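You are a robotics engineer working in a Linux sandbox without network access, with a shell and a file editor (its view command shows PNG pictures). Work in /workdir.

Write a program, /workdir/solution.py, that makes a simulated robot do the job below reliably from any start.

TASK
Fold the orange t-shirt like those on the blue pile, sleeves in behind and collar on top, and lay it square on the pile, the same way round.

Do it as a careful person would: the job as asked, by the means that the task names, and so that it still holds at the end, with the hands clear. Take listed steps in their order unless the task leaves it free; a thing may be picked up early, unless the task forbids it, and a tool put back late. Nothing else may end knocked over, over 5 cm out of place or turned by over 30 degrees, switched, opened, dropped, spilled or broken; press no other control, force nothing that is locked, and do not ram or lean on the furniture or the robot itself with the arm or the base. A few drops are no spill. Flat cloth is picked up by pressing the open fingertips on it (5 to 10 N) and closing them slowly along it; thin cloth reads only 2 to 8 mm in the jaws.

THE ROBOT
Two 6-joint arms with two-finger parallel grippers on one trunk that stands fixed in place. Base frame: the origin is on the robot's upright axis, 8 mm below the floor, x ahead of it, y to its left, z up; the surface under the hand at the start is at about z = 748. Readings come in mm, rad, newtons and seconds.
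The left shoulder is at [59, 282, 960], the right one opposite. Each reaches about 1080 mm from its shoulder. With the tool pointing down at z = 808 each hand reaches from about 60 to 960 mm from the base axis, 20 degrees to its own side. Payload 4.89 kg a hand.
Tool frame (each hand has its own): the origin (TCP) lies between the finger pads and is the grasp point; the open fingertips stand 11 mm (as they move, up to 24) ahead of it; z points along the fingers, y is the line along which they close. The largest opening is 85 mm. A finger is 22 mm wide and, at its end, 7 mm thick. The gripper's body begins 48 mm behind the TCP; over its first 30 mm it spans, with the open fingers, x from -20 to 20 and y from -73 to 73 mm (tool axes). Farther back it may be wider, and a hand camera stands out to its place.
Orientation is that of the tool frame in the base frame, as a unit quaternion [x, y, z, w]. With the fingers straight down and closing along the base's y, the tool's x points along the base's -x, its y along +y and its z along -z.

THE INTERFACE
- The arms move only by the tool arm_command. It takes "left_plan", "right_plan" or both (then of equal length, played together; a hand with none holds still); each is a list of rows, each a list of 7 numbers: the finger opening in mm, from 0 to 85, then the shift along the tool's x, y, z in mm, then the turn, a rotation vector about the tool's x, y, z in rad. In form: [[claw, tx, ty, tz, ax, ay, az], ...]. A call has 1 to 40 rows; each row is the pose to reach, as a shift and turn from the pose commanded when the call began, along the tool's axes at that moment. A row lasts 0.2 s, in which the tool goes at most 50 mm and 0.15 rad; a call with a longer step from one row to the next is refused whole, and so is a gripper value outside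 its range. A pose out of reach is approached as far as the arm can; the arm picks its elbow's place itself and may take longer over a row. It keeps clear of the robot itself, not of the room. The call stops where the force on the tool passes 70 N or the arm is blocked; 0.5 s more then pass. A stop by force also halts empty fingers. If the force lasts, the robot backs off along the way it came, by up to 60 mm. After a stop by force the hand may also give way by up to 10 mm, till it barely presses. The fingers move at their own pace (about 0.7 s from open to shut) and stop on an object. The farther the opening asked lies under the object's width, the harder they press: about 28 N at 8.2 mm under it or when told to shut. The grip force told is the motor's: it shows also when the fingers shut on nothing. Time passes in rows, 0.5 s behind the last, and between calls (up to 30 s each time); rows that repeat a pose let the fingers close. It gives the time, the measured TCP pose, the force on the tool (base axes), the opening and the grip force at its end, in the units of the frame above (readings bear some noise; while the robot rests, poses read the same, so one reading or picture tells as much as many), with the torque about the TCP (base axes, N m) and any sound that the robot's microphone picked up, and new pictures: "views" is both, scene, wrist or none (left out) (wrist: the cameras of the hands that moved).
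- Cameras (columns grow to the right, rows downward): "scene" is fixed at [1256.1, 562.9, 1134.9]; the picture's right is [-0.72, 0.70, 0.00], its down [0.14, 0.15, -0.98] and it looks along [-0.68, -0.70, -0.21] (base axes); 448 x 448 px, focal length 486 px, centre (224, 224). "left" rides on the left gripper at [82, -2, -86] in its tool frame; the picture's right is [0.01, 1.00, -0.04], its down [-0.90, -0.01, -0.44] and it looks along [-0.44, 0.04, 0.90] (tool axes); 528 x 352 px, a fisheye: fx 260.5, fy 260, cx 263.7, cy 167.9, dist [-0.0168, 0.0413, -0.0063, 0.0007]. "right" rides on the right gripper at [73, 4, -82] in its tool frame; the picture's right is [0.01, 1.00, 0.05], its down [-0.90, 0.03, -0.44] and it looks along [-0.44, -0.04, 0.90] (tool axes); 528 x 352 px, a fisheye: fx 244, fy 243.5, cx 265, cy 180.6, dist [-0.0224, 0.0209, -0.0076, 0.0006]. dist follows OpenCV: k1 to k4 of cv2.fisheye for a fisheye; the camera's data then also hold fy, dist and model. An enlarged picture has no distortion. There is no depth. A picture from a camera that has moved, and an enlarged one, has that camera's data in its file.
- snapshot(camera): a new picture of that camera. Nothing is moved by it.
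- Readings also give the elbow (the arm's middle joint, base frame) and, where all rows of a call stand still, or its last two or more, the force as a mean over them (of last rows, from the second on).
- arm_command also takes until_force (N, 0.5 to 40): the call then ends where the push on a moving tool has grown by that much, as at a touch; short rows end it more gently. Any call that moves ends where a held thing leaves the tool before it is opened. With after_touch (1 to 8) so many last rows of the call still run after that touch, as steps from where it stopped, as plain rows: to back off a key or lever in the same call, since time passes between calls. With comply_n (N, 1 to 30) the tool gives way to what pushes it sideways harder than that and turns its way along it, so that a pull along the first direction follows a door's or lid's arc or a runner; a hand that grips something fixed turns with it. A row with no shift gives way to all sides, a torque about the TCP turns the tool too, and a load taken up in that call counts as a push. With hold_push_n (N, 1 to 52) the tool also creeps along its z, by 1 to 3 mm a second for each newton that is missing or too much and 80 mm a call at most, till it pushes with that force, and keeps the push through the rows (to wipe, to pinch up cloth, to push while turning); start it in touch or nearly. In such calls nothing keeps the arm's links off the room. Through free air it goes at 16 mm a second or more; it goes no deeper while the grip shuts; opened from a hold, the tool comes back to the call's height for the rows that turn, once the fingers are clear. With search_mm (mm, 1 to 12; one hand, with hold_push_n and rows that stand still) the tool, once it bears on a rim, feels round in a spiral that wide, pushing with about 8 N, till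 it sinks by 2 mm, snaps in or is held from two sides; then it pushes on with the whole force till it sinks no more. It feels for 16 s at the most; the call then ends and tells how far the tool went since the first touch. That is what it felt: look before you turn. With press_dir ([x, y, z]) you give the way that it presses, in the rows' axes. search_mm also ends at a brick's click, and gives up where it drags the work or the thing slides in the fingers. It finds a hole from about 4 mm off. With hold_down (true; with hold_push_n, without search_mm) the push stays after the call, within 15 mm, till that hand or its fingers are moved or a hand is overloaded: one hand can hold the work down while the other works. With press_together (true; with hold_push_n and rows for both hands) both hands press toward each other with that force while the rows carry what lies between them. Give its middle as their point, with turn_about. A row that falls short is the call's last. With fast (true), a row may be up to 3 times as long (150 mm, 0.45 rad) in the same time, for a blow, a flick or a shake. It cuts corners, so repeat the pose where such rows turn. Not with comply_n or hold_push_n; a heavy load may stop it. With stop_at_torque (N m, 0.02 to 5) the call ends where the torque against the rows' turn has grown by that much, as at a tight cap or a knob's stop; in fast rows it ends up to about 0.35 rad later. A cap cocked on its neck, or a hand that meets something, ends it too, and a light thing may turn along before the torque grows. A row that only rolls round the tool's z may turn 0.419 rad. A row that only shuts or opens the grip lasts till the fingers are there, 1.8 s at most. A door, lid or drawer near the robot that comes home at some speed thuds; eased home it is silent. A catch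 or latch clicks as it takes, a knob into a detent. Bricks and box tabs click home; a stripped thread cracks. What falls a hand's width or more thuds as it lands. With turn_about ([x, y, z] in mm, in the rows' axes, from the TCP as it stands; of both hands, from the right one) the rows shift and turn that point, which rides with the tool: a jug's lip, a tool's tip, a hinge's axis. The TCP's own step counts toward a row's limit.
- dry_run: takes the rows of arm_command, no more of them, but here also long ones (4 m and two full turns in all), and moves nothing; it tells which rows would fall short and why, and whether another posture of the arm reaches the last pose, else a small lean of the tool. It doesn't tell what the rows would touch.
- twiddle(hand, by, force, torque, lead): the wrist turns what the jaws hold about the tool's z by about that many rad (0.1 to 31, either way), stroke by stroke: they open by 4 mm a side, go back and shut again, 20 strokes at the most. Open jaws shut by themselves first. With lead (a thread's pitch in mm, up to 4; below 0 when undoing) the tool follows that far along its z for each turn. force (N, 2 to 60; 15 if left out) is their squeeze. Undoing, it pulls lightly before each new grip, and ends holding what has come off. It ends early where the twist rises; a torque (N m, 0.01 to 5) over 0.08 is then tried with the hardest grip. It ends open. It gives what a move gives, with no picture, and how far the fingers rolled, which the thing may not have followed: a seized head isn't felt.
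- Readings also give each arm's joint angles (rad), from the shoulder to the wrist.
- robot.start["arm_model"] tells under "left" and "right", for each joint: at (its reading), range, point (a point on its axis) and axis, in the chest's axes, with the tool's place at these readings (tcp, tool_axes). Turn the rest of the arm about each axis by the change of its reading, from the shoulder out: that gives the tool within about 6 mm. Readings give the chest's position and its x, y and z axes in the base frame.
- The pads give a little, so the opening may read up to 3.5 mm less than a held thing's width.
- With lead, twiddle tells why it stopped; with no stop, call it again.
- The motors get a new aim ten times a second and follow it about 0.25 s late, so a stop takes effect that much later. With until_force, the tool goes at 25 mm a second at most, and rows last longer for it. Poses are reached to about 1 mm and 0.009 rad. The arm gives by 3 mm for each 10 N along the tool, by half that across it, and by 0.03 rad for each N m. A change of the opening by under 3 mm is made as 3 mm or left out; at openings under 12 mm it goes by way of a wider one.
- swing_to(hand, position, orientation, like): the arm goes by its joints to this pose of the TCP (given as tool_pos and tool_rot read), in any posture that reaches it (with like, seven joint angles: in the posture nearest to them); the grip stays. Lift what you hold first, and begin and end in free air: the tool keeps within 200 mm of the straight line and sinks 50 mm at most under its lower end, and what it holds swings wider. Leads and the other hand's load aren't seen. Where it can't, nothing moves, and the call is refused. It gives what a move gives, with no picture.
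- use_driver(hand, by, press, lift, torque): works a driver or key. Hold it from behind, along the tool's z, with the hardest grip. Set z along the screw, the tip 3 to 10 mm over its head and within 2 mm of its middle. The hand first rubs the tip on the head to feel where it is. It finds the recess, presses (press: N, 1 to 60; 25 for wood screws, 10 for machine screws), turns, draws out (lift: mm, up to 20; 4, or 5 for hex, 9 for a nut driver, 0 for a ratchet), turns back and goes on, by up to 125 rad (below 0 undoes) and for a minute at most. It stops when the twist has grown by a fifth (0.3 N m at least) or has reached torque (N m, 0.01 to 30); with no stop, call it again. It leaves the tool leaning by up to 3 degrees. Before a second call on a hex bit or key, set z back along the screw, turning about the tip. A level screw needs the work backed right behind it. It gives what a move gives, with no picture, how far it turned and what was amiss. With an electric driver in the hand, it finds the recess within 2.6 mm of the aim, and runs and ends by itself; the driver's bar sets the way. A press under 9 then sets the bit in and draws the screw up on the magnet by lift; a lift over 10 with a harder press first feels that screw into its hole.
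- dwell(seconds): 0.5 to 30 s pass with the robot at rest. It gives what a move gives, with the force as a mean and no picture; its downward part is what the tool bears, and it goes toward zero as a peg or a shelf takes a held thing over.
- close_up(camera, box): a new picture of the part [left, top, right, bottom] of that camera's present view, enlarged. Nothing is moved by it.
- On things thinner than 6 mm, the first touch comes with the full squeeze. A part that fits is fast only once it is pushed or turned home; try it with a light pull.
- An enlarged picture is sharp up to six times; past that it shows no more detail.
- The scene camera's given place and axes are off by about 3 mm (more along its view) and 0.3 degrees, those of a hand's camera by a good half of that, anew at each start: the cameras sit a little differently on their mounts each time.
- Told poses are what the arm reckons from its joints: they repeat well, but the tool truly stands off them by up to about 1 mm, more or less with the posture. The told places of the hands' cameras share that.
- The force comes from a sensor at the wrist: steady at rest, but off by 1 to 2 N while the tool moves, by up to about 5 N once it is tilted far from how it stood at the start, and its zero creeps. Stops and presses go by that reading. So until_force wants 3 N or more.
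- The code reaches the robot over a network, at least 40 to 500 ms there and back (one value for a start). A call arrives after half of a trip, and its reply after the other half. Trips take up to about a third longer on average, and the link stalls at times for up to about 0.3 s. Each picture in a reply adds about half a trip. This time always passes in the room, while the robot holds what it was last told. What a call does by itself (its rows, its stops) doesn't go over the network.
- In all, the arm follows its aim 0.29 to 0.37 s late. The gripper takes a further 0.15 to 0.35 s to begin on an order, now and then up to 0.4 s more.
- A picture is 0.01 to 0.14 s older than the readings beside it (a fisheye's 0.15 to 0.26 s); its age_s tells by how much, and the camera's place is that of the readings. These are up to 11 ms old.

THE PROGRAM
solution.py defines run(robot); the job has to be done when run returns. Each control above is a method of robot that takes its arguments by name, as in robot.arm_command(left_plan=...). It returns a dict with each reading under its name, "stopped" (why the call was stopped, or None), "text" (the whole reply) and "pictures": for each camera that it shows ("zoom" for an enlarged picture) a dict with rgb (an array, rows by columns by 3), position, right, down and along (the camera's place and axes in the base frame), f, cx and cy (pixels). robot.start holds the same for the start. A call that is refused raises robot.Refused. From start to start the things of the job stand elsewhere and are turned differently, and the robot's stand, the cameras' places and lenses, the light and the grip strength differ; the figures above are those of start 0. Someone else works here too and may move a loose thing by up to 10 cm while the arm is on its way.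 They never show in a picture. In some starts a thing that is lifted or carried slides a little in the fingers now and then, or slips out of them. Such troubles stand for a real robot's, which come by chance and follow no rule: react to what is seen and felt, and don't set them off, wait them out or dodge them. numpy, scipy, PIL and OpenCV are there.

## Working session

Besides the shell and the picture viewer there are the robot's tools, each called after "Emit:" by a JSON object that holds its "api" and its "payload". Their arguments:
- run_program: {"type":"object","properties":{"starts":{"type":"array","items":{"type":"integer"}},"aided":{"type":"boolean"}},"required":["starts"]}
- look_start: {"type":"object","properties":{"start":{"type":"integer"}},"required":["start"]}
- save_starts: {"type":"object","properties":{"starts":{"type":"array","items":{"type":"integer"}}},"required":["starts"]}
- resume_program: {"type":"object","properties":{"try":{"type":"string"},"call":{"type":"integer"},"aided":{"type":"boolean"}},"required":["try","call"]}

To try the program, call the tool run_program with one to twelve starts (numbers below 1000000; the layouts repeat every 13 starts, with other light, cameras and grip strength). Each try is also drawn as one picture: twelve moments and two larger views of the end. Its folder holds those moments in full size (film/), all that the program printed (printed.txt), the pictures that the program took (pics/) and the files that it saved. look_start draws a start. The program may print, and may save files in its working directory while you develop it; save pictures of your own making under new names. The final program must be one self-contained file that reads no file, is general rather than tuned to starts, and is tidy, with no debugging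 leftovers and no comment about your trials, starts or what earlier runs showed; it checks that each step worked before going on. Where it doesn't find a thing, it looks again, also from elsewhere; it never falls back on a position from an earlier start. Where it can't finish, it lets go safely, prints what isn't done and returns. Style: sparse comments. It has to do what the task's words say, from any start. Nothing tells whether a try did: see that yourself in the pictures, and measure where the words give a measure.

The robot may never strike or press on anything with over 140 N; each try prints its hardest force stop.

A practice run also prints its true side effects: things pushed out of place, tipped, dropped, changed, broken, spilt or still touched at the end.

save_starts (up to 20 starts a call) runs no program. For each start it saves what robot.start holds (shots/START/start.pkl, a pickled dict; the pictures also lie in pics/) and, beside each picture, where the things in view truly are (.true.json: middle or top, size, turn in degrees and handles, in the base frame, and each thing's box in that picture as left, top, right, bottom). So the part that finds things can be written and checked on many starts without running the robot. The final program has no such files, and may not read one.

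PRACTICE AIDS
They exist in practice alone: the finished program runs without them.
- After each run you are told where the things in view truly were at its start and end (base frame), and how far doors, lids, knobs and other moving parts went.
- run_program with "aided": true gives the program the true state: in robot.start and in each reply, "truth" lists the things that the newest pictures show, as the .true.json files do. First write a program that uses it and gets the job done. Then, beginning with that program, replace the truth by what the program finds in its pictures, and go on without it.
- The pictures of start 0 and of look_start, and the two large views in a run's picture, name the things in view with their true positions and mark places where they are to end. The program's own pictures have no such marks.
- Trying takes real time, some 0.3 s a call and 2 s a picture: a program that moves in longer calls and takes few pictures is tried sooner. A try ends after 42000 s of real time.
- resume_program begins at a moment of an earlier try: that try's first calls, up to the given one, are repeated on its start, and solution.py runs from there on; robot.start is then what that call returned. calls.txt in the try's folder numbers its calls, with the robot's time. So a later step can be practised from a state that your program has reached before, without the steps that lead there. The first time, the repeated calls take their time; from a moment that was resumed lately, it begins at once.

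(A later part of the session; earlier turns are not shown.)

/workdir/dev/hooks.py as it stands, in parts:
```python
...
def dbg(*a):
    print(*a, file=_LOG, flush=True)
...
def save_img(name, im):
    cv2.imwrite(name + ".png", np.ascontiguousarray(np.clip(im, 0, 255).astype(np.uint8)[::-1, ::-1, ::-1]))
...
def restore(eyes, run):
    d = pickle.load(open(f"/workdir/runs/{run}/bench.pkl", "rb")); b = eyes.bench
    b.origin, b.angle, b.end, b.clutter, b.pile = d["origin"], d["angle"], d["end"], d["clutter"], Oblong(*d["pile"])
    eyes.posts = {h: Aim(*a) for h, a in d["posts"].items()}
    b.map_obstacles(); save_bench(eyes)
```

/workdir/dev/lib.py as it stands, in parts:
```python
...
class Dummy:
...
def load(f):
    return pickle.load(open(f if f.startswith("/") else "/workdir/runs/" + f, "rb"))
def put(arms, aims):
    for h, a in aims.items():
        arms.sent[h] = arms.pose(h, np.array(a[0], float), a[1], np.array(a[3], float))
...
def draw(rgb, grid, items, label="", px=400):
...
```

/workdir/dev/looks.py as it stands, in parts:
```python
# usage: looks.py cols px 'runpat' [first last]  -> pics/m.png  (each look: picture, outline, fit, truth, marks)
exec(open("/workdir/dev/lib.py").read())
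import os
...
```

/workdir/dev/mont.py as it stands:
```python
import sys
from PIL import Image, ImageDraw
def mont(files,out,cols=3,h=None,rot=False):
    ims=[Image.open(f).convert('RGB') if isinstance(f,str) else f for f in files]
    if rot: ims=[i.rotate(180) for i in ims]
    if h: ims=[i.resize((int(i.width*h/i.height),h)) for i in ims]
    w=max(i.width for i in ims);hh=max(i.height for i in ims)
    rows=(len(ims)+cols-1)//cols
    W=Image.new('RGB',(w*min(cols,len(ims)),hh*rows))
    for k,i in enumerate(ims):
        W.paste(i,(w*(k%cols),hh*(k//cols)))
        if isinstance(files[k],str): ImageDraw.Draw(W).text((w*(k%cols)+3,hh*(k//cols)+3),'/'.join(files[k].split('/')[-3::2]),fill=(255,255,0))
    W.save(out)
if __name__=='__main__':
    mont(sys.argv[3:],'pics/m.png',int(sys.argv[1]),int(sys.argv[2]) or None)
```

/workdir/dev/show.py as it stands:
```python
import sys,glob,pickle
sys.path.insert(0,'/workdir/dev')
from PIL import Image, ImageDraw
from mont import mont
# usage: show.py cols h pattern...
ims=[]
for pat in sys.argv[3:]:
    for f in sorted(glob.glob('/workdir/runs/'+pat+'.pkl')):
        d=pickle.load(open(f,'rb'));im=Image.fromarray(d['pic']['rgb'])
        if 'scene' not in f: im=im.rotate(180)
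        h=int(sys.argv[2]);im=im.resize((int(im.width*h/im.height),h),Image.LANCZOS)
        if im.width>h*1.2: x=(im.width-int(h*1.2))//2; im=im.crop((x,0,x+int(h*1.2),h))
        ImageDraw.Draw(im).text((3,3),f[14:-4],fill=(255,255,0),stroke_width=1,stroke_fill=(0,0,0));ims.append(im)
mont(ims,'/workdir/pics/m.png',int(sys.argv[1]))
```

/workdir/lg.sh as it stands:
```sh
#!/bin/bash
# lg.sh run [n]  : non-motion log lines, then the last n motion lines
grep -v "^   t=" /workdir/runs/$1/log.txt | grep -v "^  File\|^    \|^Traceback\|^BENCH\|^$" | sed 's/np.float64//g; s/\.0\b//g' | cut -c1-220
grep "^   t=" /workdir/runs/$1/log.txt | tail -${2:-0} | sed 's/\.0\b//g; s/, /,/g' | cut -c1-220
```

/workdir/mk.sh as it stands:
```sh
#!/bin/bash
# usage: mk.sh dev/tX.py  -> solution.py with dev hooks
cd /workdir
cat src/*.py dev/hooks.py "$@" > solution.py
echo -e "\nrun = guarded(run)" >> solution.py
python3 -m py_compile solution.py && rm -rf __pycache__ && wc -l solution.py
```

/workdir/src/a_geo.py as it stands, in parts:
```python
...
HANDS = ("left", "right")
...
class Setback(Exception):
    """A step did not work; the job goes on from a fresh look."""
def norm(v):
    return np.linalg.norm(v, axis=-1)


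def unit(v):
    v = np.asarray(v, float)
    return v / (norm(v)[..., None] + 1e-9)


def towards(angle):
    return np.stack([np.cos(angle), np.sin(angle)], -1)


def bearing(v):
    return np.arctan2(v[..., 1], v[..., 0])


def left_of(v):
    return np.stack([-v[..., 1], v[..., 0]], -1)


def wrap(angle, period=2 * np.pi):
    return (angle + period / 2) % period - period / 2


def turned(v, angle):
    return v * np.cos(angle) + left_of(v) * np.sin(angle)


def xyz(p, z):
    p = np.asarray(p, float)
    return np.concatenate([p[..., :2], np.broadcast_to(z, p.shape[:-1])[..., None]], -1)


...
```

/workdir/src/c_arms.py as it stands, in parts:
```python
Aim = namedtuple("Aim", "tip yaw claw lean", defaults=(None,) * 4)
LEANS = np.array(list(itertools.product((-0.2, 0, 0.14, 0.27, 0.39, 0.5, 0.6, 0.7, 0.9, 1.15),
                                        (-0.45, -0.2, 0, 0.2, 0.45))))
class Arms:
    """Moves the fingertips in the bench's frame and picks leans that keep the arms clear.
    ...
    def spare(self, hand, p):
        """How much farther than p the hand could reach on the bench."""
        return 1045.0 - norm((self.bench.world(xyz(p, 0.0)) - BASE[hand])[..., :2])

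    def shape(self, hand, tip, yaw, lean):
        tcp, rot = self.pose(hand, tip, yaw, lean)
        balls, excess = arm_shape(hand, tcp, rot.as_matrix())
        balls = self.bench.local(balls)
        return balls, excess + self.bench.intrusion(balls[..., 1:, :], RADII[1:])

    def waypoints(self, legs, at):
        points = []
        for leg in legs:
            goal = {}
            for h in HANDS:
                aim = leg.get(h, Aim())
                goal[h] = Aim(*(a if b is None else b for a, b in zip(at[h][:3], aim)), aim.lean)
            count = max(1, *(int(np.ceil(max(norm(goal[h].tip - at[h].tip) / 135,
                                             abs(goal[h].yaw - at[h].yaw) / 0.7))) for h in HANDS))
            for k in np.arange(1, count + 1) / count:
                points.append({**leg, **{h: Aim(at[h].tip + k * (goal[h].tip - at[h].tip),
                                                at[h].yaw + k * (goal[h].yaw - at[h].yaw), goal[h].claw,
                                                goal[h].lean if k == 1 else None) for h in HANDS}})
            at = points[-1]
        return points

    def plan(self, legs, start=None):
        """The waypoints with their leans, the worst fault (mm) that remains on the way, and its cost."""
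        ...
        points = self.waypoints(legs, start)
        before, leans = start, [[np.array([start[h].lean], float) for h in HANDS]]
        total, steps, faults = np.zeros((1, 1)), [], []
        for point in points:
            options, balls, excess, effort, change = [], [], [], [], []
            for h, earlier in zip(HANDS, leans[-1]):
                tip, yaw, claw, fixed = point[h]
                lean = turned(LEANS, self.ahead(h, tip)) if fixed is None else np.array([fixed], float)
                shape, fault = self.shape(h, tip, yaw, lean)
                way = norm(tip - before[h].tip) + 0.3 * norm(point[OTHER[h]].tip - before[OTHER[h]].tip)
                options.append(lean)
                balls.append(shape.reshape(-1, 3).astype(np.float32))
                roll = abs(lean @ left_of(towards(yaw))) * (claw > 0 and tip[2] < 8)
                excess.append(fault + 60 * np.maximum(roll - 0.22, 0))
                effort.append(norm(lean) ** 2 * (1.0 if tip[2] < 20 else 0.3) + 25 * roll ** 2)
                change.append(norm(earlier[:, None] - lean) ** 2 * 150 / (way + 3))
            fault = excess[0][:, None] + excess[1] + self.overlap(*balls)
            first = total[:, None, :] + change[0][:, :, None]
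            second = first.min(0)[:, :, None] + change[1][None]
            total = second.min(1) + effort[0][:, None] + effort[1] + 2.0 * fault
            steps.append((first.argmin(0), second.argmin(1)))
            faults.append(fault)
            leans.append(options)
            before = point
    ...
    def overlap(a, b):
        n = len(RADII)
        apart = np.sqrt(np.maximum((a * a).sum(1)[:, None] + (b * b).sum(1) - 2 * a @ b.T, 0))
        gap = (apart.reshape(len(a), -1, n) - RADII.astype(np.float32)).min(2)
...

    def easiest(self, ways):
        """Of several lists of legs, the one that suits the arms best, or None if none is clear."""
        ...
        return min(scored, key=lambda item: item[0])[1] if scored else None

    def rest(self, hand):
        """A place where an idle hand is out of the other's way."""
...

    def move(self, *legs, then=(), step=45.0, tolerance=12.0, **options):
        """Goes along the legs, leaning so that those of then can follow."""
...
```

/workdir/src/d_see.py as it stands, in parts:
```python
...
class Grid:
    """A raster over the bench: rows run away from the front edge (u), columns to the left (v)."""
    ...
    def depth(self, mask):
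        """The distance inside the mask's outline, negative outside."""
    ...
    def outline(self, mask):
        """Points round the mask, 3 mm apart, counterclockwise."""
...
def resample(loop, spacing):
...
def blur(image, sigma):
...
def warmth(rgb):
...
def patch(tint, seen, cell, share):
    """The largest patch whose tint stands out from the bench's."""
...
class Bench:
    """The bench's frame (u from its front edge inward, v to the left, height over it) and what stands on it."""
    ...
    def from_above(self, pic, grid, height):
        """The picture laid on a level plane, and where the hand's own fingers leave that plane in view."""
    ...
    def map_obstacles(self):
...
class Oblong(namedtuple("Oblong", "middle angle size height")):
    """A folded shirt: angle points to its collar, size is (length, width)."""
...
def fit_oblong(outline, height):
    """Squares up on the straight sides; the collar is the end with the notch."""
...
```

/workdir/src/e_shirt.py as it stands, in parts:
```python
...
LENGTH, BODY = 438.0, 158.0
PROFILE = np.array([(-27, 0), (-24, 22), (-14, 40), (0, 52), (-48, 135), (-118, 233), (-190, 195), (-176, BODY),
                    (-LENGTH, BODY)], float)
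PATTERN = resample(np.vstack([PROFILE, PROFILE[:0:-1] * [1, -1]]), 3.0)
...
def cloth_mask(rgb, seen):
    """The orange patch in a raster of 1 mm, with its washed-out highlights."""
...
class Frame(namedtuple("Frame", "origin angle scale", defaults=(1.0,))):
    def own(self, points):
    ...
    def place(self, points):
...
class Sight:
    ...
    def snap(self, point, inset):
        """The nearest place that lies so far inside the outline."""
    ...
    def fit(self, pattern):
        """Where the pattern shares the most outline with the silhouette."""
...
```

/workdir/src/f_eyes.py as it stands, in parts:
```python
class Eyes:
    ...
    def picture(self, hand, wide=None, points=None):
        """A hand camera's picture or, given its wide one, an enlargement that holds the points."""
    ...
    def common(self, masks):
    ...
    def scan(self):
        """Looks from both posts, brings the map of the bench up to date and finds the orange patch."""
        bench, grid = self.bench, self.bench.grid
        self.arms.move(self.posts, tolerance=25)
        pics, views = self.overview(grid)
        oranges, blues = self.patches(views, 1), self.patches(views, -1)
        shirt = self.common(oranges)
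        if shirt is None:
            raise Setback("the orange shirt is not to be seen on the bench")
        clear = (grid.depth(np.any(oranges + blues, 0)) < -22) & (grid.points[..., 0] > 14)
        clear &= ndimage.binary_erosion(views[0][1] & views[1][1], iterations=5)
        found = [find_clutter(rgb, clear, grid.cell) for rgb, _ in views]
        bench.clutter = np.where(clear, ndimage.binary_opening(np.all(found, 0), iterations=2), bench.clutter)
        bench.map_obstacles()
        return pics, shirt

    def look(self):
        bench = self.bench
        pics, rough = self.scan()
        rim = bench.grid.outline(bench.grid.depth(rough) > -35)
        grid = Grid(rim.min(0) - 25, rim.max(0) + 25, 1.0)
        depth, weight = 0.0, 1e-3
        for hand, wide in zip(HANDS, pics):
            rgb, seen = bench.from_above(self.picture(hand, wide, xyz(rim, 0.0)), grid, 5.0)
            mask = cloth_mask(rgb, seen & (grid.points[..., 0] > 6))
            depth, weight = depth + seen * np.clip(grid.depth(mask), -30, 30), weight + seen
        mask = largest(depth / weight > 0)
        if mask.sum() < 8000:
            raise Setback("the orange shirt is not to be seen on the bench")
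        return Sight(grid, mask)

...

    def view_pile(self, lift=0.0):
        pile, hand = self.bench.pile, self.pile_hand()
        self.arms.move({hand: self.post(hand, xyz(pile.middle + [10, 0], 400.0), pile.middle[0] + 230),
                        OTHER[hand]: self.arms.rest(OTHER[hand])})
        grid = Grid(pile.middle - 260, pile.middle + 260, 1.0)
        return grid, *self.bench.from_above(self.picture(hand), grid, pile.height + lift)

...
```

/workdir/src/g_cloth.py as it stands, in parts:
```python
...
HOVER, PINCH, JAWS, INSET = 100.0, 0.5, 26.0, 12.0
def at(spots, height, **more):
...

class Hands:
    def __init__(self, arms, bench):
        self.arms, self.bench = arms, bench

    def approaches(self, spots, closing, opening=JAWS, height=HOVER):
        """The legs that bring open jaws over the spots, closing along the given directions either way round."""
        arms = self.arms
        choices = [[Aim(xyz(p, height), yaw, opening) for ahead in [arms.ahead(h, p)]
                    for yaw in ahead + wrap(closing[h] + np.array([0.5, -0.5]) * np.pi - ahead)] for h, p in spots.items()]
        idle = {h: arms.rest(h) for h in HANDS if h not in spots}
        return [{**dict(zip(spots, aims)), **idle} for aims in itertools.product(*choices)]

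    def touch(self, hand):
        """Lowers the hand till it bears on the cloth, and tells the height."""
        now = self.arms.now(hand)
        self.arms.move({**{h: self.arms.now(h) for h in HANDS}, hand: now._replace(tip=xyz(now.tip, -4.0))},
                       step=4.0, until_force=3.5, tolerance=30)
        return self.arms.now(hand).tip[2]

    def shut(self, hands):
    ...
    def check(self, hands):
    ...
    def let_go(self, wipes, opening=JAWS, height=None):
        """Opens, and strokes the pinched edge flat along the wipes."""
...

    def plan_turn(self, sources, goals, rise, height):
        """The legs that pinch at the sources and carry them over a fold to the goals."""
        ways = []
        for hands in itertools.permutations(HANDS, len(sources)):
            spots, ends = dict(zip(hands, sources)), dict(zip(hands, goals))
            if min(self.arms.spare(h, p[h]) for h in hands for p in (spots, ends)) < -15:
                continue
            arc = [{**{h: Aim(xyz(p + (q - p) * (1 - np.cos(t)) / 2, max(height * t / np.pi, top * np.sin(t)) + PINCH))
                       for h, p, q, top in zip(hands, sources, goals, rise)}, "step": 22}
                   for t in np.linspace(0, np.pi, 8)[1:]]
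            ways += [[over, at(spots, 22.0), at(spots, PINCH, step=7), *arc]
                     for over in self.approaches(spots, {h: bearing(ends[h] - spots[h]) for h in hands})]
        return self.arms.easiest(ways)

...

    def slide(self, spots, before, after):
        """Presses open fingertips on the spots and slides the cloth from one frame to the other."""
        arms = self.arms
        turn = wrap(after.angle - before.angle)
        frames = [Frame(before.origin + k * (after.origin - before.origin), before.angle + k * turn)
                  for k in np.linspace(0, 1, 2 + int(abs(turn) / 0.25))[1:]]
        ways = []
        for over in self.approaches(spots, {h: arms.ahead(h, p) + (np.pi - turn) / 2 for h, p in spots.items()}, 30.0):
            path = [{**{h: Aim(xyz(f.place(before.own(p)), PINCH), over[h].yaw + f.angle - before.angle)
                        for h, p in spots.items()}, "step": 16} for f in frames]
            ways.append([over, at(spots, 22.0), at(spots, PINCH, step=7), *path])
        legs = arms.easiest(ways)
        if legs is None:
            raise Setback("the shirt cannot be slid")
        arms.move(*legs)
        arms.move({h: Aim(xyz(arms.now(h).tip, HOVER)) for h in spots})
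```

```bash
cd /workdir; ./lg.sh 020_start29 0;  python3 dev/looks.py 3 450 '020*' 1 -
```

```text
LOOK 4 area 147021 open 0.97 [[56, -156, 2], [46, 153, 12], [376, 252, 1], [401, -206, 11], [461, 34, 2]]
LOOK 8 area 141027 open 0.93 [[217, -247, 2], [29, -15, 11], [227, 270, 1], [497, -99, 11], [429, 144, 2]]
Frame(origin=array([446.04559576, 162.76857431]), angle=(0.7531182925120141), scale=1) Frame(origin=array([453.1287164 , 151.09413445]), angle=(0.6849466805421627), scale=(1))
LOOK 12 area 135739 open 0.88 [[48, -146, 2], [53, 137, 11], [382, 243, 1], [395, -195, 11], [454, 45, 2]]
Frame(origin=array([482.72417905,   8.60355106]), angle=(-0.015053319457837278), scale=1) Frame(origin=array([489.55978552,  15.08478827]), angle=(0.013979484146581012), scale=(1))
<run_path>.Setback: the orange shirt is not to be seen on the bench
```

View /workdir/pics/m.png

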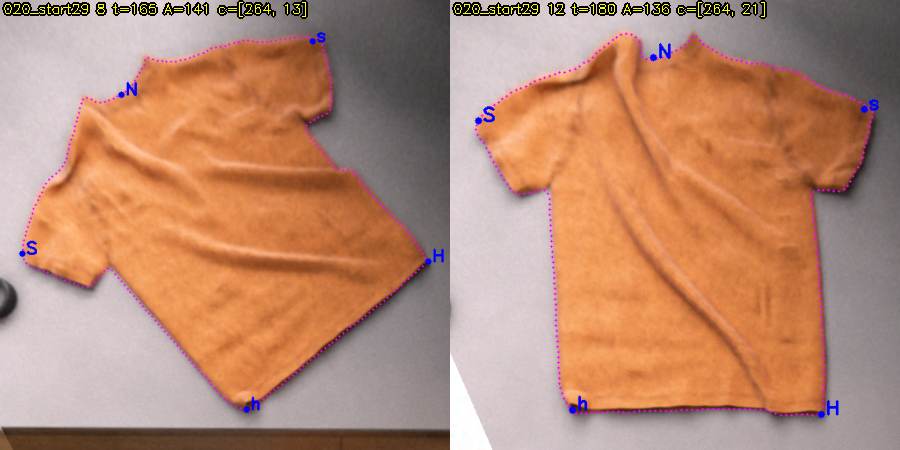

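```bash
cd /workdir && cat > /tmp/a.py <<'EOF'
exec(open("/workdir/dev/lib.py").read())
ims=[]
for f in sorted(glob.glob('/workdir/runs/020_start29/p01[3-6]*')):
    d=load(f); b=Bench(); b.origin,b.angle=d["origin"],d["angle"]
    g=Grid((0,-320),(640,320),1.0 if '_z' in f else 2.0); rgb,seen=b.from_above(d["pic"],g,5.)
    m=cloth_mask(rgb,seen&(g.points[...,0]>6)) if '_z' in f else patch(blur(warmth(rgb),1),seen&(g.points[...,0]>8)&(g.points[...,0]<560),2.,.4)
    print(m.sum())
    ims.append(draw(rgb*(0.6+0.4*seen[...,None]),g,[(g.outline(m),(255,0,255),1)] if m.any() else [],f[-16:],350))
mont(ims,'pics/m.png',4)
EOF
python3 /tmp/a.py
```

```text
36506
24949
146707
147479
```

View /workdir/pics/m.png

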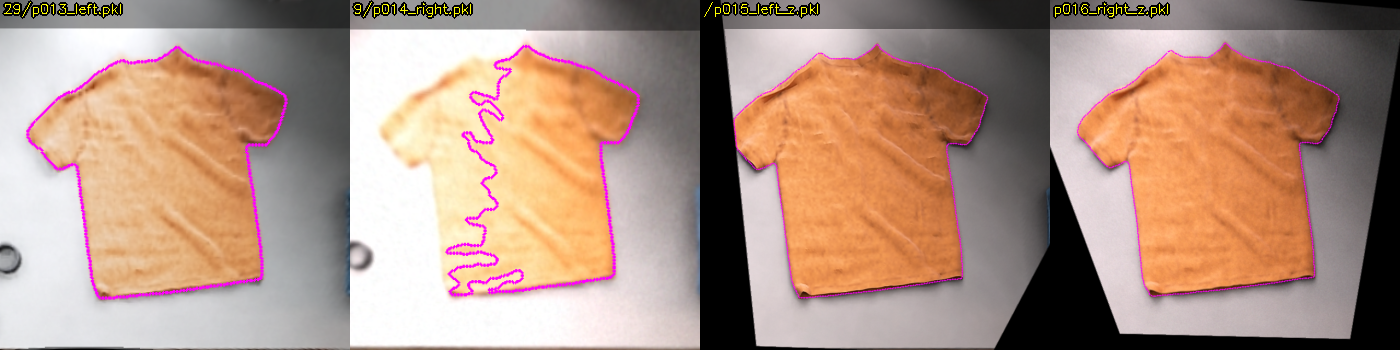

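```bash
cd /workdir && python3 - <<'EOF'
p='src/f_eyes.py';s=open(p).read()
s=s.replace("""        shirt = self.common(oranges)
        if shirt is None:
            raise Setback("the orange shirt is not to be seen on the bench")
        clear =""","""        if self.common(oranges) is None:
            raise Setback("the orange shirt is not to be seen on the bench")
        clear =""").replace("        return pics, shirt\n","        return pics, np.any(oranges, 0)\n")
s=s.replace("""        rim = bench.grid.outline(bench.grid.depth(rough) > -35)
        grid = Grid(rim.min(0) - 25, rim.max(0) + 25, 1.0)
""","""        rim = bench.grid.outline(bench.grid.depth(rough) > -50)
        grid = Grid((-10, rim[:, 1].mean() - 400), (610, rim[:, 1].mean() + 400), 1.0)
""")
open(p,'w').write(s)

p='src/c_arms.py';s=open(p).read()
s=s.replace("""                shape, fault = self.shape(h, tip, yaw, lean)
""","""                shape, fault, strain = self.strain(h, Aim(tip, yaw, claw, lean))
""").replace("""                roll = abs(lean @ left_of(towards(yaw))) * (claw > 0 and tip[2] < 8)
                excess.append(fault + 60 * np.maximum(roll - 0.22, 0))
                effort.append(norm(lean) ** 2 * (1.0 if tip[2] < 20 else 0.3) + 25 * roll ** 2)
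""","""                excess.append(fault)
                effort.append(strain)
""").replace("""    def waypoints(self""","""    def strain(self, hand, aim):
        \"\"\"The arm's balls, its fault and its effort. Open jaws on the bench have to be nearly level.\"\"\"
        balls, fault = self.shape(hand, aim.tip, aim.yaw, aim.lean)
        roll = abs(aim.lean @ left_of(towards(aim.yaw))) * (aim.claw > 0 and aim.tip[2] < 8)
        effort = norm(aim.lean) ** 2 * (1.0 if aim.tip[2] < 70 else 0.3) + 25 * roll ** 2
        return balls, fault + 60 * np.maximum(roll - 0.22, 0), effort

    def cost(self, hand, aim):
        _, fault, effort = self.strain(hand, aim._replace(lean=turned(LEANS, self.ahead(hand, aim.tip))))
        return (2.0 * fault + effort).min()

    def waypoints(self""")
open(p,'w').write(s)

p='src/g_cloth.py';s=open(p).read()
a=s.index("    def approaches(");b=s.index("    def touch(")
s=s[:a]+'''    def approaches(self, spots, closing, opening=JAWS, slack=0.6):
        """The legs that bring open jaws over the spots, closing about along the given directions, either way round."""
        arms, choices = self.arms, []
        for h, p in spots.items():
            ahead = arms.ahead(h, p)
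            choices.append([])
            for square in closing[h] + np.array([0.5, -0.5]) * np.pi:
                yaws = {ahead + wrap(square + off - ahead): off for off in np.linspace(-slack, slack, 5)}
                yaw = min(yaws, key=lambda y: arms.cost(h, Aim(xyz(p, PINCH), y, opening)) + 2 * yaws[y] ** 2)
                choices[-1].append(Aim(xyz(p, HOVER), yaw, opening))
        idle = {h: arms.rest(h) for h in HANDS if h not in spots}
        return [{**dict(zip(spots, aims)), **idle} for aims in itertools.product(*choices)]

'''+s[b:]
a=s.index("    def plan_turn(");b=s.index("    def slide(")
s=s[:a]+'''    def plan_carry(self, paths):
        """The legs that pinch where the two paths begin and follow them."""
        ways = []
        for hands in (HANDS, HANDS[::-1]):
            tracks = dict(zip(hands, paths))
            if min(self.arms.spare(h, path).min() for h, path in tracks.items()) > -15:
                spots = {h: path[0, :2] for h, path in tracks.items()}
                carry = [{**{h: Aim(p) for h, p in zip(hands, points)}, "step": 22} for points in zip(*paths)]
                ways += [[over, at(spots, 22.0), at(spots, PINCH, step=7), *carry[1:]] for over in
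                         self.approaches(spots, {h: bearing(path[-1] - path[0]) for h, path in tracks.items()})]
        return self.arms.easiest(ways)

    def turn_over(self, legs, wipe):
        arms = self.arms
        arms.move(*legs[:3], then=legs[3:])
        self.shut(HANDS)
        arms.move(*legs[3:5], then=legs[5:])
        self.check(HANDS)
        arms.move(*legs[5:])
        self.check(HANDS)
        self.let_go({h: wipe * unit((legs[-1][h].tip - legs[2][h].tip)[:2]) for h in HANDS})

    def stack(self, packet, grip):
        """Takes the packet, which lies face down, by its collar end and lays it face up on the pile."""
        arms, pile = self.arms, self.bench.pile
        ahead, aside = packet.own(grip)
        hang = ahead + packet.size[0] / 2
        back, forth = -towards(packet.angle), towards(pile.angle)
        goal = pile.place([ahead, -aside])
        bow = [(hang * (1 - np.cos(t) ** 1.35), hang * np.sin(t) ** 1.35) for t in np.linspace(0, np.pi / 2 - 1e-6, 7)]
        high = pile.height + hang + 60
        ways = []
        for h in HANDS:
            if min(arms.spare(h, grip), arms.spare(h, goal)) < -30:
                continue
            for over in self.approaches({h: grip}, {h: packet.angle}, 40.0, 0.0):
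                yaw = arms.ahead(h, goal) + wrap(over[h].yaw + pile.angle - packet.angle + np.pi - arms.ahead(h, goal))
                ways.append([over, at({h: grip}, 30.0), at({h: grip}, PINCH, step=7),
                             *(at({h: grip + x * back}, z + 10, step=22) for x, z in bow[1:]),
                             at({h: grip + hang * back}, high),
                             {h: Aim(xyz(goal - hang * forth, high), yaw), "step": 25}, {"rows": 4},
                             *(at({h: goal - x * forth}, pile.height + z + 14, step=18) for x, z in bow[::-1])])
        legs = arms.easiest(ways)
        if legs is None:
            raise Setback("no hand can carry the folded shirt to the pile")
        hand = next(h for h in HANDS if h in legs[1])
        arms.move(*legs[:3], then=legs[3:])
        self.shut([hand])
        arms.move(*legs[3:10], then=legs[10:])
        self.check([hand])
        peek(self, "hang")
        arms.move(*legs[10:])
        self.check([hand])
        peek(self, "laid")
        self.let_go({hand: 30 * forth})

'''+s[b:]
s=s.replace('''class Hands:''','''def arc(start, end, rise, height, drag=0.0):
    """The path of an edge that is turned over, after it has drawn the cloth back by drag."""
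    t = np.linspace(0, np.pi, 9)
    way = unit(end - start)
    along = (norm(end - start) + drag) * (1 - np.cos(t)) / 2 - drag * np.minimum(1, t / (0.5 * np.pi)) ** 1.5
    return xyz(start + along[:, None] * way, PINCH + np.maximum(height * t / np.pi, rise * np.sin(t)))


class Hands:''')
open(p,'w').write(s)
EOF
cat >> dev/hooks.py <<'EOF'
def peek(hands, tag):
    for c in ("scene",) + HANDS:
        cv2.imwrite(f"k_{int(hands.arms.reply['t'])}_{tag}_{c}.png", np.ascontiguousarray(hands.arms.robot.snapshot(camera=c)["pictures"][c]["rgb"][..., ::-1]))
EOF
cat > dev/t4.py <<'EOF'

def run(robot):
    bench = Bench(); arms = Arms(robot, bench); eyes = Eyes(robot, arms, bench); hands = Hands(arms, bench)
    restore(eyes, "018_start29")
    half = 95
    pat = resample(np.c_[PATTERN[:, 0], np.clip(PATTERN[:, 1], -half, half)], 3.0)
    s = eyes.look(); f = s.fit(pat)
    dbg([robot.snapshot(camera="right")["pictures"]["right"]["rgb"].mean() for _ in range(3)])
    src = [s.snap(f.place([-LENGTH, k * (half - 28)]), INSET) for k in (1, -1)]
    drag = 140
    legs = hands.plan_carry([arc(p, f.place([-53 - drag, f.own(p)[1]]), 150, 20, drag) for p in src])
    hands.turn_over(legs, 20.0)
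    s = eyes.look()
    packet = fit_oblong(s.outline, 20.0); dbg(packet, f.own(packet.place([packet.size[0] / 2, 0])))
    grip = s.snap(packet.place([packet.size[0] / 2 - 40, 0]), 14.0)
    hands.stack(packet, grip)
    grid, rgb, seen = eyes.view_pile(12.0)
    save_img("final", rgb)
EOF
./mk.sh dev/t4.py; grep -n "" runs/019_start29/calls.txt | sed -n 105,116p | cut -d: -f2 | tr '\n' ';'
```

```text
1001 solution.py
105 243.9 s arm_command;106 245.5 s arm_command;107 247.1 s arm_command;108 250.9 s arm_command;109 251.1 s snapshot;110 251.3 s snapshot;111 251.9 s close_up;112 252.2 s close_up;113 257.8 s arm_command;114 259.4 s arm_command;115 261.2 s arm_command;116 265.4 s arm_command;
```

Emit:
{"api": "resume_program", "payload": {"try": "019_start29", "call": 108, "aided": true}}

```text
start 29: the program ran to its end; ended at 279 s after 19 calls; force stops 0; side effects: none; picture: runs/021_start29/film.png
truly, at the start (base frame, mm): orange t-shirt middle [759.0, 43.0, 773.0], its own corners (two of the hem, then the upper outer ends) [[778.0, 43.0, 748.0], [728.0, 87.0, 748.0], [695.0, 114.0, 752.0], [845.0, -5.0, 748.0]], the middle of its top edge [722.0, 152.0, 748.0], 24% lying open; folded blue t-shirt middle [845.0, -293.0, 778.0], turned -78.0 degrees; folded blue t-shirt middle [857.0, -299.0, 757.0], turned -81.0 degrees; shade ring middle [565.0, 413.0, 756.0], turned 20.0 degrees; shade ring middle [687.0, 388.0, 756.0], turned -22.0 degrees
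truly, at the end (base frame, mm): orange t-shirt middle [854.0, 120.0, 758.0], its own corners (two of the hem, then the upper outer ends) [[891.0, 82.0, 765.0], [872.0, 166.0, 758.0], [910.0, 134.0, 761.0], [907.0, 132.0, 770.0]], the middle of its top edge [995.0, 164.0, 749.0], 35% lying open
EXC Setback no hand can carry the folded shirt to the pile ['run:997', 'stack:872']
```

```bash
cd /workdir; ./lg.sh 021_start29 8;  python3 dev/looks.py 1 400 '021*' 1 - && cp pics/m.png /tmp/l.png && python3 dev/mont.py 3 380 /tmp/l.png runs/021_start29/k_*hang_{scene,left,right}.png runs/021_start29/k_*laid_scene.png runs/021_start29/final.png
```

```text
LOOK 4 area 81737 open 0.54 [[56, -53, 15], [50, 26, 14], [371, 13, 14], [369, 11, 23], [462, 27, 2]]
[(126.03184903007346), (130.5958573662764), (135.0182973197888)]
LOOK 8 area 52138 open 0.35 [[312, -33, 18], [309, 54, 11], [340, 15, 14], [337, 14, 23], [429, 28, 2]]
Oblong(middle=array([309.07594812,  12.53386838]), angle=(0.08566503999487596), size=array([293.93173612, 197.98779107]), height=20) [-25.10802531   3.64511152]
<run_path>.Setback: no hand can carry the folded shirt to the pile
   t=252 real=215 n=1 l: [40,150,530.4] y=-0.00 ln=[0.27,0] e=0.4 F=[-1.4,-0.5,0.1] o=85 r: [40.3,-149.9,530.3] y=0.00 ln=[0.27,-0] e=0.5 F=[-0.3,0.3,-1.4] o=85 
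   t=260.4 real=246 n=22 l: [50,53.7,0.5] y=-1.49 ln=[0,0] e=3.8 F=[-1,0.8,9.2] o=26.9 r: [59,-79.3,0.5] y=1.65 ln=[0,0] e=3.4 F=[-0.4,-0.2,6.4] o=26.5 
   t=263 real=302 n=1 l: [50,53.7,0.5] y=-1.49 ln=[0,0] e=4.1 F=[0.5,0.9,9.4] o=3.1 r: [59,-79.3,0.5] y=1.65 ln=[0,0] e=3.5 F=[1,0.9,7.6] o=2.7 
   t=265.1 real=340 n=6 l: [55.2,54.1,106.6] y=-1.49 ln=[0,0] e=0.9 F=[-0.3,0,-0.4] o=3.1 r: [64.5,-78.8,106.6] y=1.65 ln=[0,0] e=1.6 F=[0.2,0.3,-0.4] o=2.7 
   t=269.4 real=420 n=17 l: [283,73.1,20.5] y=-1.49 ln=[0,0] e=0.8 F=[-0.8,-0.6,0.2] o=3.1 r: [294.1,-59.8,20.5] y=1.65 ln=[0.14,0.03] e=2.2 F=[-0.2,0.7,0.6] o=2.7 
   t=270.8 real=447 n=1 l: [283,73.1,20.5] y=-1.49 ln=[0,0] e=0.8 F=[-0.8,-0.5,-0.1] o=26.1 r: [294.1,-59.8,20.5] y=1.65 ln=[0.14,0.03] e=2.2 F=[0.1,0.3,-0.3] o=26.1 
   t=272.6 real=474 n=4 l: [303.2,74.9,110.7] y=-1.49 ln=[0,0] e=0.3 F=[-1.1,0,0.1] o=26.1 r: [313.2,-57.8,109.8] y=1.65 ln=[0.26,0.05] e=1 F=[-0.1,0.6,-1.4] o=26.1 
   t=277.4 real=478 n=16 l: [40.5,150.2,529.8] y=-0.00 ln=[0.27,0] e=0.6 F=[-1.4,-0.3,0.5] o=85 r: [39.7,-150.4,529.6] y=0.00 ln=[0.26,0] e=0.6 F=[0.3,0.2,-1.3] o=85 Traceback (most recent call last):
  File "/workdir/dev/mont.py", line 15, in <module>
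    mont(sys.argv[3:],'pics/m.png',int(sys.argv[1]),int(sys.argv[2]) or None)
    ~~~~^^^^^^^^^^^^^^^^^^^^^^^^^^^^^^^^^^^^^^^^^^^^^^^^^^^^^^^^^^^^^^^^^^^^^
  File "/workdir/dev/mont.py", line 4, in mont
    ims=[Image.open(f).convert('RGB') if isinstance(f,str) else f for f in files]
         ~~~~~~~~~~^^^
    fp = builtins.open(filename, "rb")
FileNotFoundError: [Errno 2] No such file or directory: 'runs/021_start29/k_*hang_scene.png'
```

```bash
cd /workdir && ls runs/021_start29/film | tr '\n' ' '; python3 dev/mont.py 4 340 /tmp/l.png $(ls runs/021_start29/film/* | sed -n '7,9p')
```

```text
00_225s.png 01_225s.png 02_238s.png 03_238s.png 04_238s.png 05_251s.png 06_251s.png 07_265s.png 08_265s.png 09_265s.png 10_279s.png 11_279s.png 
```

View /workdir/pics/m.png

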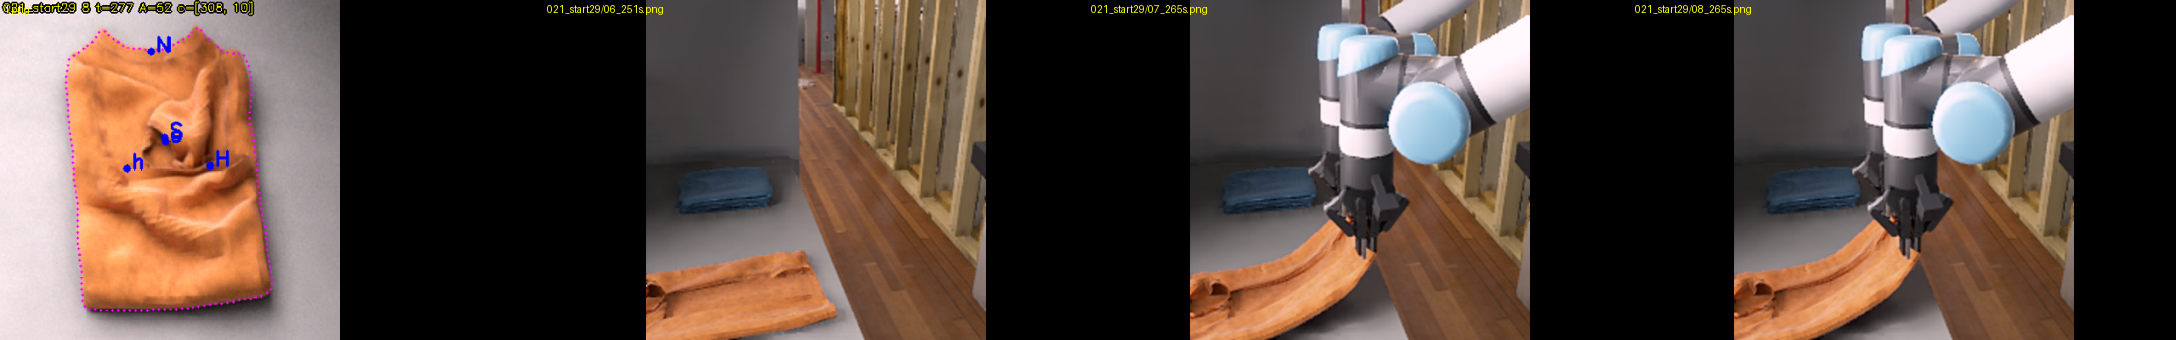

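```bash
cd /workdir && python3 - <<'EOF'
p='src/g_cloth.py';s=open(p).read()
a=s.index("def arc(");b=s.index("class Hands:")
s=s[:a]+'''def arc(start, end, height, drag=0.0):
    """The path of an edge that is turned over from start to end, after it has drawn the cloth back by drag."""
    t = np.linspace(0, np.pi, 9)[1:, None]
    back = drag * unit(start - end)
    rise = np.maximum(height * t / np.pi, 0.41 * norm(end - start) * np.sin(t))
    lead = [xyz(start + 0.3 * back, 15.0), xyz(start + back, 15.0)] if drag else []
    return np.vstack([xyz(start, PINCH), *lead, np.c_[start + back + (end - start) * (1 - np.cos(t)) / 2, rise]])


'''+s[b:]
s=s.replace("""    def turn_over(self, legs, wipe):
        arms = self.arms
        arms.move(*legs[:3], then=legs[3:])
        self.shut(HANDS)
        arms.move(*legs[3:5], then=legs[5:])
        self.check(HANDS)
        arms.move(*legs[5:])
""","""    def turn_over(self, legs, wipe, slid=lambda: np.zeros(2)):
        \"\"\"Plays a planned fold; from the top of the arc on, it follows by as much as the cloth has slid.\"\"\"
        arms = self.arms
        arms.move(*legs[:3], then=legs[3:])
        self.shut(HANDS)
        arms.move(*legs[3:-3], then=legs[-3:])
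        self.check(HANDS)
        shift = xyz(slid(), 0.0)
        arms.move(*({**leg, **{h: Aim(leg[h].tip + shift) for h in HANDS}} for leg in legs[-3:]))
""")
open(p,'w').write(s)
p='src/f_eyes.py';s=open(p).read()
s=s.replace("""        depth, weight = 0.0, 1e-3
""","""        depth, weight = 0.0, 1e-3
        self.robot.dwell(seconds=1.5)  # lets the exposure follow
""")
s=s.replace("""    def view_pile(self""","""    def neck_shift(self, frame):
        \"\"\"How far along the shirt the neck's edge lies off its place in the frame, seen by the busy hands.\"\"\"
        grid = Grid((-100, -16), (50, 16), 1.0)
        along, grid.points = grid.points[:, 0, 0], frame.place(grid.points)
        shifts = []
        for hand in HANDS:
            rgb, seen = self.bench.from_above(self.picture(hand), grid, 2.0)
            tint = ndimage.gaussian_filter1d(warmth(rgb).mean(1), 1.5)
            if seen.all() and tint.max() > tint[-1] + 0.15:
                shifts.append(along[tint > (tint.max() + tint[-1]) / 2].max() - PROFILE[0, 0])
        return (np.mean(shifts) if shifts else 0.0) * towards(frame.angle)

    def view_pile(self""")
open(p,'w').write(s)
EOF
cat > dev/t4.py <<'EOF'

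def run(robot):
    bench = Bench(); arms = Arms(robot, bench); eyes = Eyes(robot, arms, bench); hands = Hands(arms, bench)
    restore(eyes, "018_start29")
    half = 95
    pat = resample(np.c_[PATTERN[:, 0], np.clip(PATTERN[:, 1], -half, half)], 3.0)
    s = eyes.look(); f = s.fit(pat)
    src = [s.snap(f.place([-LENGTH, k * (half - 28)]), INSET) for k in (1, -1)]
    drag = 150
    legs = hands.plan_carry([arc(p, f.place([-50, f.own(p)[1]]), 20, drag) for p in src])
    g = Frame(f.place([-drag, 0]), f.angle)
    def slid():
        d = eyes.neck_shift(g); dbg("slid", d); return d
    hands.turn_over(legs, 20.0, slid)
    s = eyes.look()
    packet = fit_oblong(s.outline, 20.0); dbg(packet, g.own(packet.place([packet.size[0] / 2, 0])))
    grip = s.snap(packet.place([packet.size[0] / 2 - 40, 0]), 14.0)
    hands.stack(packet, grip)
    grid, rgb, seen = eyes.view_pile(12.0)
    save_img("final", rgb)
EOF
./mk.sh dev/t4.py
cat >> dev/lib.py <<'EOF'
def setup(run):
    d = load(run + "/bench.pkl"); b = Bench()
    b.origin, b.angle, b.end, b.clutter, b.pile = d["origin"], d["angle"], d.get("end") or d["pile"][0][1] - 225, d["clutter"], Oblong(*d["pile"])
    b.map_obstacles(); arms = Arms(Dummy(), b); put(arms, d["posts"])
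    return b, arms
def explain(arms, legs):
    pts, fault, cost = arms.plan(legs); print("fault", round(fault, 1), "cost", round(cost, 1))
    for p in pts:
        r = [arms.strain(h, p[h]._replace(lean=np.array([p[h].lean]))) for h in HANDS]
        o = arms.overlap(*[x[0].reshape(-1, 3).astype(np.float32) for x in r])[0, 0]
        if o + r[0][1] + r[1][1] > 1: print("  ", *[f"{h[0]} {p[h].tip.round()} y={p[h].yaw:.1f} {p[h].lean.round(2)} f={x[1][0]:.0f}" for h, x in zip(HANDS, r)], "ov", round(o))
EOF
cat > /tmp/a.py <<'EOF'
exec(open("/workdir/dev/lib.py").read())
b,arms=setup("018_start29"); H=Hands(arms,b)
def easiest(ways):
    for w in ways: explain(arms,w)
arms.easiest=easiest
P=Oblong(np.array([225.,5]),.08,np.array([230.,195]),20)
try: H.stack(P,P.place([75,0]))
except Setback: pass
EOF
python3 /tmp/a.py
```

```text
1019 solution.py
fault 0.0 cost 2.2
fault 0.0 cost 2.2
```

Emit:
{"api": "resume_program", "payload": {"try": "019_start29", "call": 108, "aided": true}}

```text
start 29: the program ran to its end; ended at 292 s after 22 calls; force stops 0; side effects: child tee is still touched; picture: runs/022_start29/film.png
truly, at the start (base frame, mm): orange t-shirt middle [759.0, 43.0, 773.0], its own corners (two of the hem, then the upper outer ends) [[778.0, 43.0, 748.0], [728.0, 87.0, 748.0], [695.0, 114.0, 752.0], [845.0, -5.0, 748.0]], the middle of its top edge [722.0, 152.0, 748.0], 24% lying open; folded blue t-shirt middle [845.0, -293.0, 778.0], turned -78.0 degrees; folded blue t-shirt middle [857.0, -299.0, 757.0], turned -81.0 degrees; shade ring middle [565.0, 413.0, 756.0], turned 20.0 degrees; shade ring middle [687.0, 388.0, 756.0], turned -22.0 degrees
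truly, at the end (base frame, mm): orange t-shirt middle [793.0, 108.0, 760.0], its own corners (two of the hem, then the upper outer ends) [[902.0, 86.0, 765.0], [880.0, 166.0, 751.0], [810.0, 119.0, 757.0], [806.0, 116.0, 762.0]], the middle of its top edge [893.0, 156.0, 749.0], 29% lying open; shade ring middle [687.0, 388.0, 756.0], turned -22.0 degrees; shade ring middle [801.0, 478.0, 756.0], turned -45.0 degrees; shade ring middle [565.0, 413.0, 756.0], turned 20.0 degrees; enamel shade middle [648.0, 552.0, 760.0], turned 16.0 degrees; folded blue t-shirt middle [846.0, -297.0, 778.0], turned -77.0 degrees; folded blue t-shirt middle [857.0, -300.0, 757.0], turned -81.0 degrees; enamel shade middle [569.0, 719.0, 760.0], turned -29.0 degrees
EXC Setback the right hand holds no cloth ['run:1015', 'stack:891', 'shut:826', 'check:831']
```

```bash
cd /workdir; ./lg.sh 022_start29 7;  python3 dev/looks.py 1 400 '022*' 1 - && cp pics/m.png /tmp/l.png && python3 dev/mont.py 3 380 /tmp/l.png runs/022_start29/k_*hang_{scene,right}.png runs/022_start29/k_*laid_{scene,right}.png runs/022_start29/final.png
```

```text
LOOK 4 area 81652 open 0.54 [[56, -53, 15], [50, 26, 14], [371, 13, 14], [369, 11, 23], [462, 27, 2]]
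slid [0. 0.]
LOOK 10 area 42392 open 0.29 [[305, -33, 20], [296, 50, 4], [221, 17, 12], [217, 13, 18], [309, 37, 2]]
Oblong(middle=array([216.29956829,  11.3123208 ]), angle=(0.10433342490677866), size=array([225.18458915, 209.83711283]), height=20) [-2.30789892 12.2642169 ]
<run_path>.Setback: the right hand holds no cloth
   t=270.5 real=203 n=26 l: [160.3,62.8,142.8] y=-1.49 ln=[0,0] e=0.6 F=[-0.5,-0.1,0.2] o=3.1 r: [170.7,-70.1,143.6] y=1.65 ln=[0,0] e=1.6 F=[-0.1,0.4,0] o=2.7 
   t=273.6 real=263 n=9 l: [276.3,72.4,20] y=-1.49 ln=[0,0] e=1 F=[-0.5,0.1,0.5] o=3.1 r: [287.4,-60.4,20] y=1.65 ln=[0.14,0.03] e=1.5 F=[-0.5,-0.1,-0.2] o=2.7 
   t=275.1 real=292 n=1 l: [276.3,72.4,20] y=-1.49 ln=[0,0] e=0.9 F=[-0.4,0.1,0.1] o=26.1 r: [287.4,-60.4,20] y=1.65 ln=[0.14,0.03] e=1.7 F=[-0.3,-0.4,-0.5] o=25.7 
   t=276.8 real=317 n=4 l: [296.1,74.4,109.7] y=-1.49 ln=[0,0] e=0.4 F=[-0.1,0.1,-0.2] o=26.1 r: [306.8,-58.7,108.8] y=1.65 ln=[0.26,0.05] e=1.2 F=[-0.5,0,-1.4] o=25.7 
   t=280.9 real=326 n=16 l: [39.7,150.2,530.4] y=-0.00 ln=[0.26,0] e=0.5 F=[-1.3,-0.9,0.5] o=85 r: [39.6,-149.7,530.4] y=0.00 ln=[0.26,-0] e=0.6 F=[0.3,0.5,-1.7] o=85 
   t=290 real=356 n=21 l: [-77.9,436.6,329.7] y=0.34 ln=[0,-0] e=0.4 F=[0.5,-0.1,0.3] o=85 r: [295,20.1,0.5] y=-1.47 ln=[0.14,0.51] e=4.4 F=[-3.2,1.6,7.7] o=40.6 
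   t=291.6 real=384 n=1 l: [-77.9,436.6,329.7] y=0.34 ln=[0,-0] e=0.4 F=[0.2,-0.3,0.4] o=85 r: [295,20.1,0.5] y=-1.47 ln=[0.14,0.51] e=2.5 F=[-3.4,0.3,5.7] o=0 Traceback (most recent call last):
  File "/workdir/dev/mont.py", line 15, in <module>
    mont(sys.argv[3:],'pics/m.png',int(sys.argv[1]),int(sys.argv[2]) or None)
    ~~~~^^^^^^^^^^^^^^^^^^^^^^^^^^^^^^^^^^^^^^^^^^^^^^^^^^^^^^^^^^^^^^^^^^^^^
  File "/workdir/dev/mont.py", line 4, in mont
    ims=[Image.open(f).convert('RGB') if isinstance(f,str) else f for f in files]
         ~~~~~~~~~~^^^
    fp = builtins.open(filename, "rb")
FileNotFoundError: [Errno 2] No such file or directory: 'runs/022_start29/k_*hang_scene.png'
```

```bash
cd /workdir && python3 dev/show.py 2 380 '022_start29/p00[56]*' && cp pics/m.png /tmp/n.png && python3 - <<'EOF'
from PIL import Image
import glob
a=Image.open('/tmp/l.png').resize((380,380));b=Image.open('/tmp/n.png');c=Image.open(sorted(glob.glob('/workdir/runs/022_start29/film/*'))[-1]).resize((380,380))
W=Image.new('RGB',(380*2+b.width,380));W.paste(a,(0,0));W.paste(b,(380,0));W.paste(c,(380+b.width,0));W.save('/workdir/pics/m.png')
EOF
```

```text
(no output)
```

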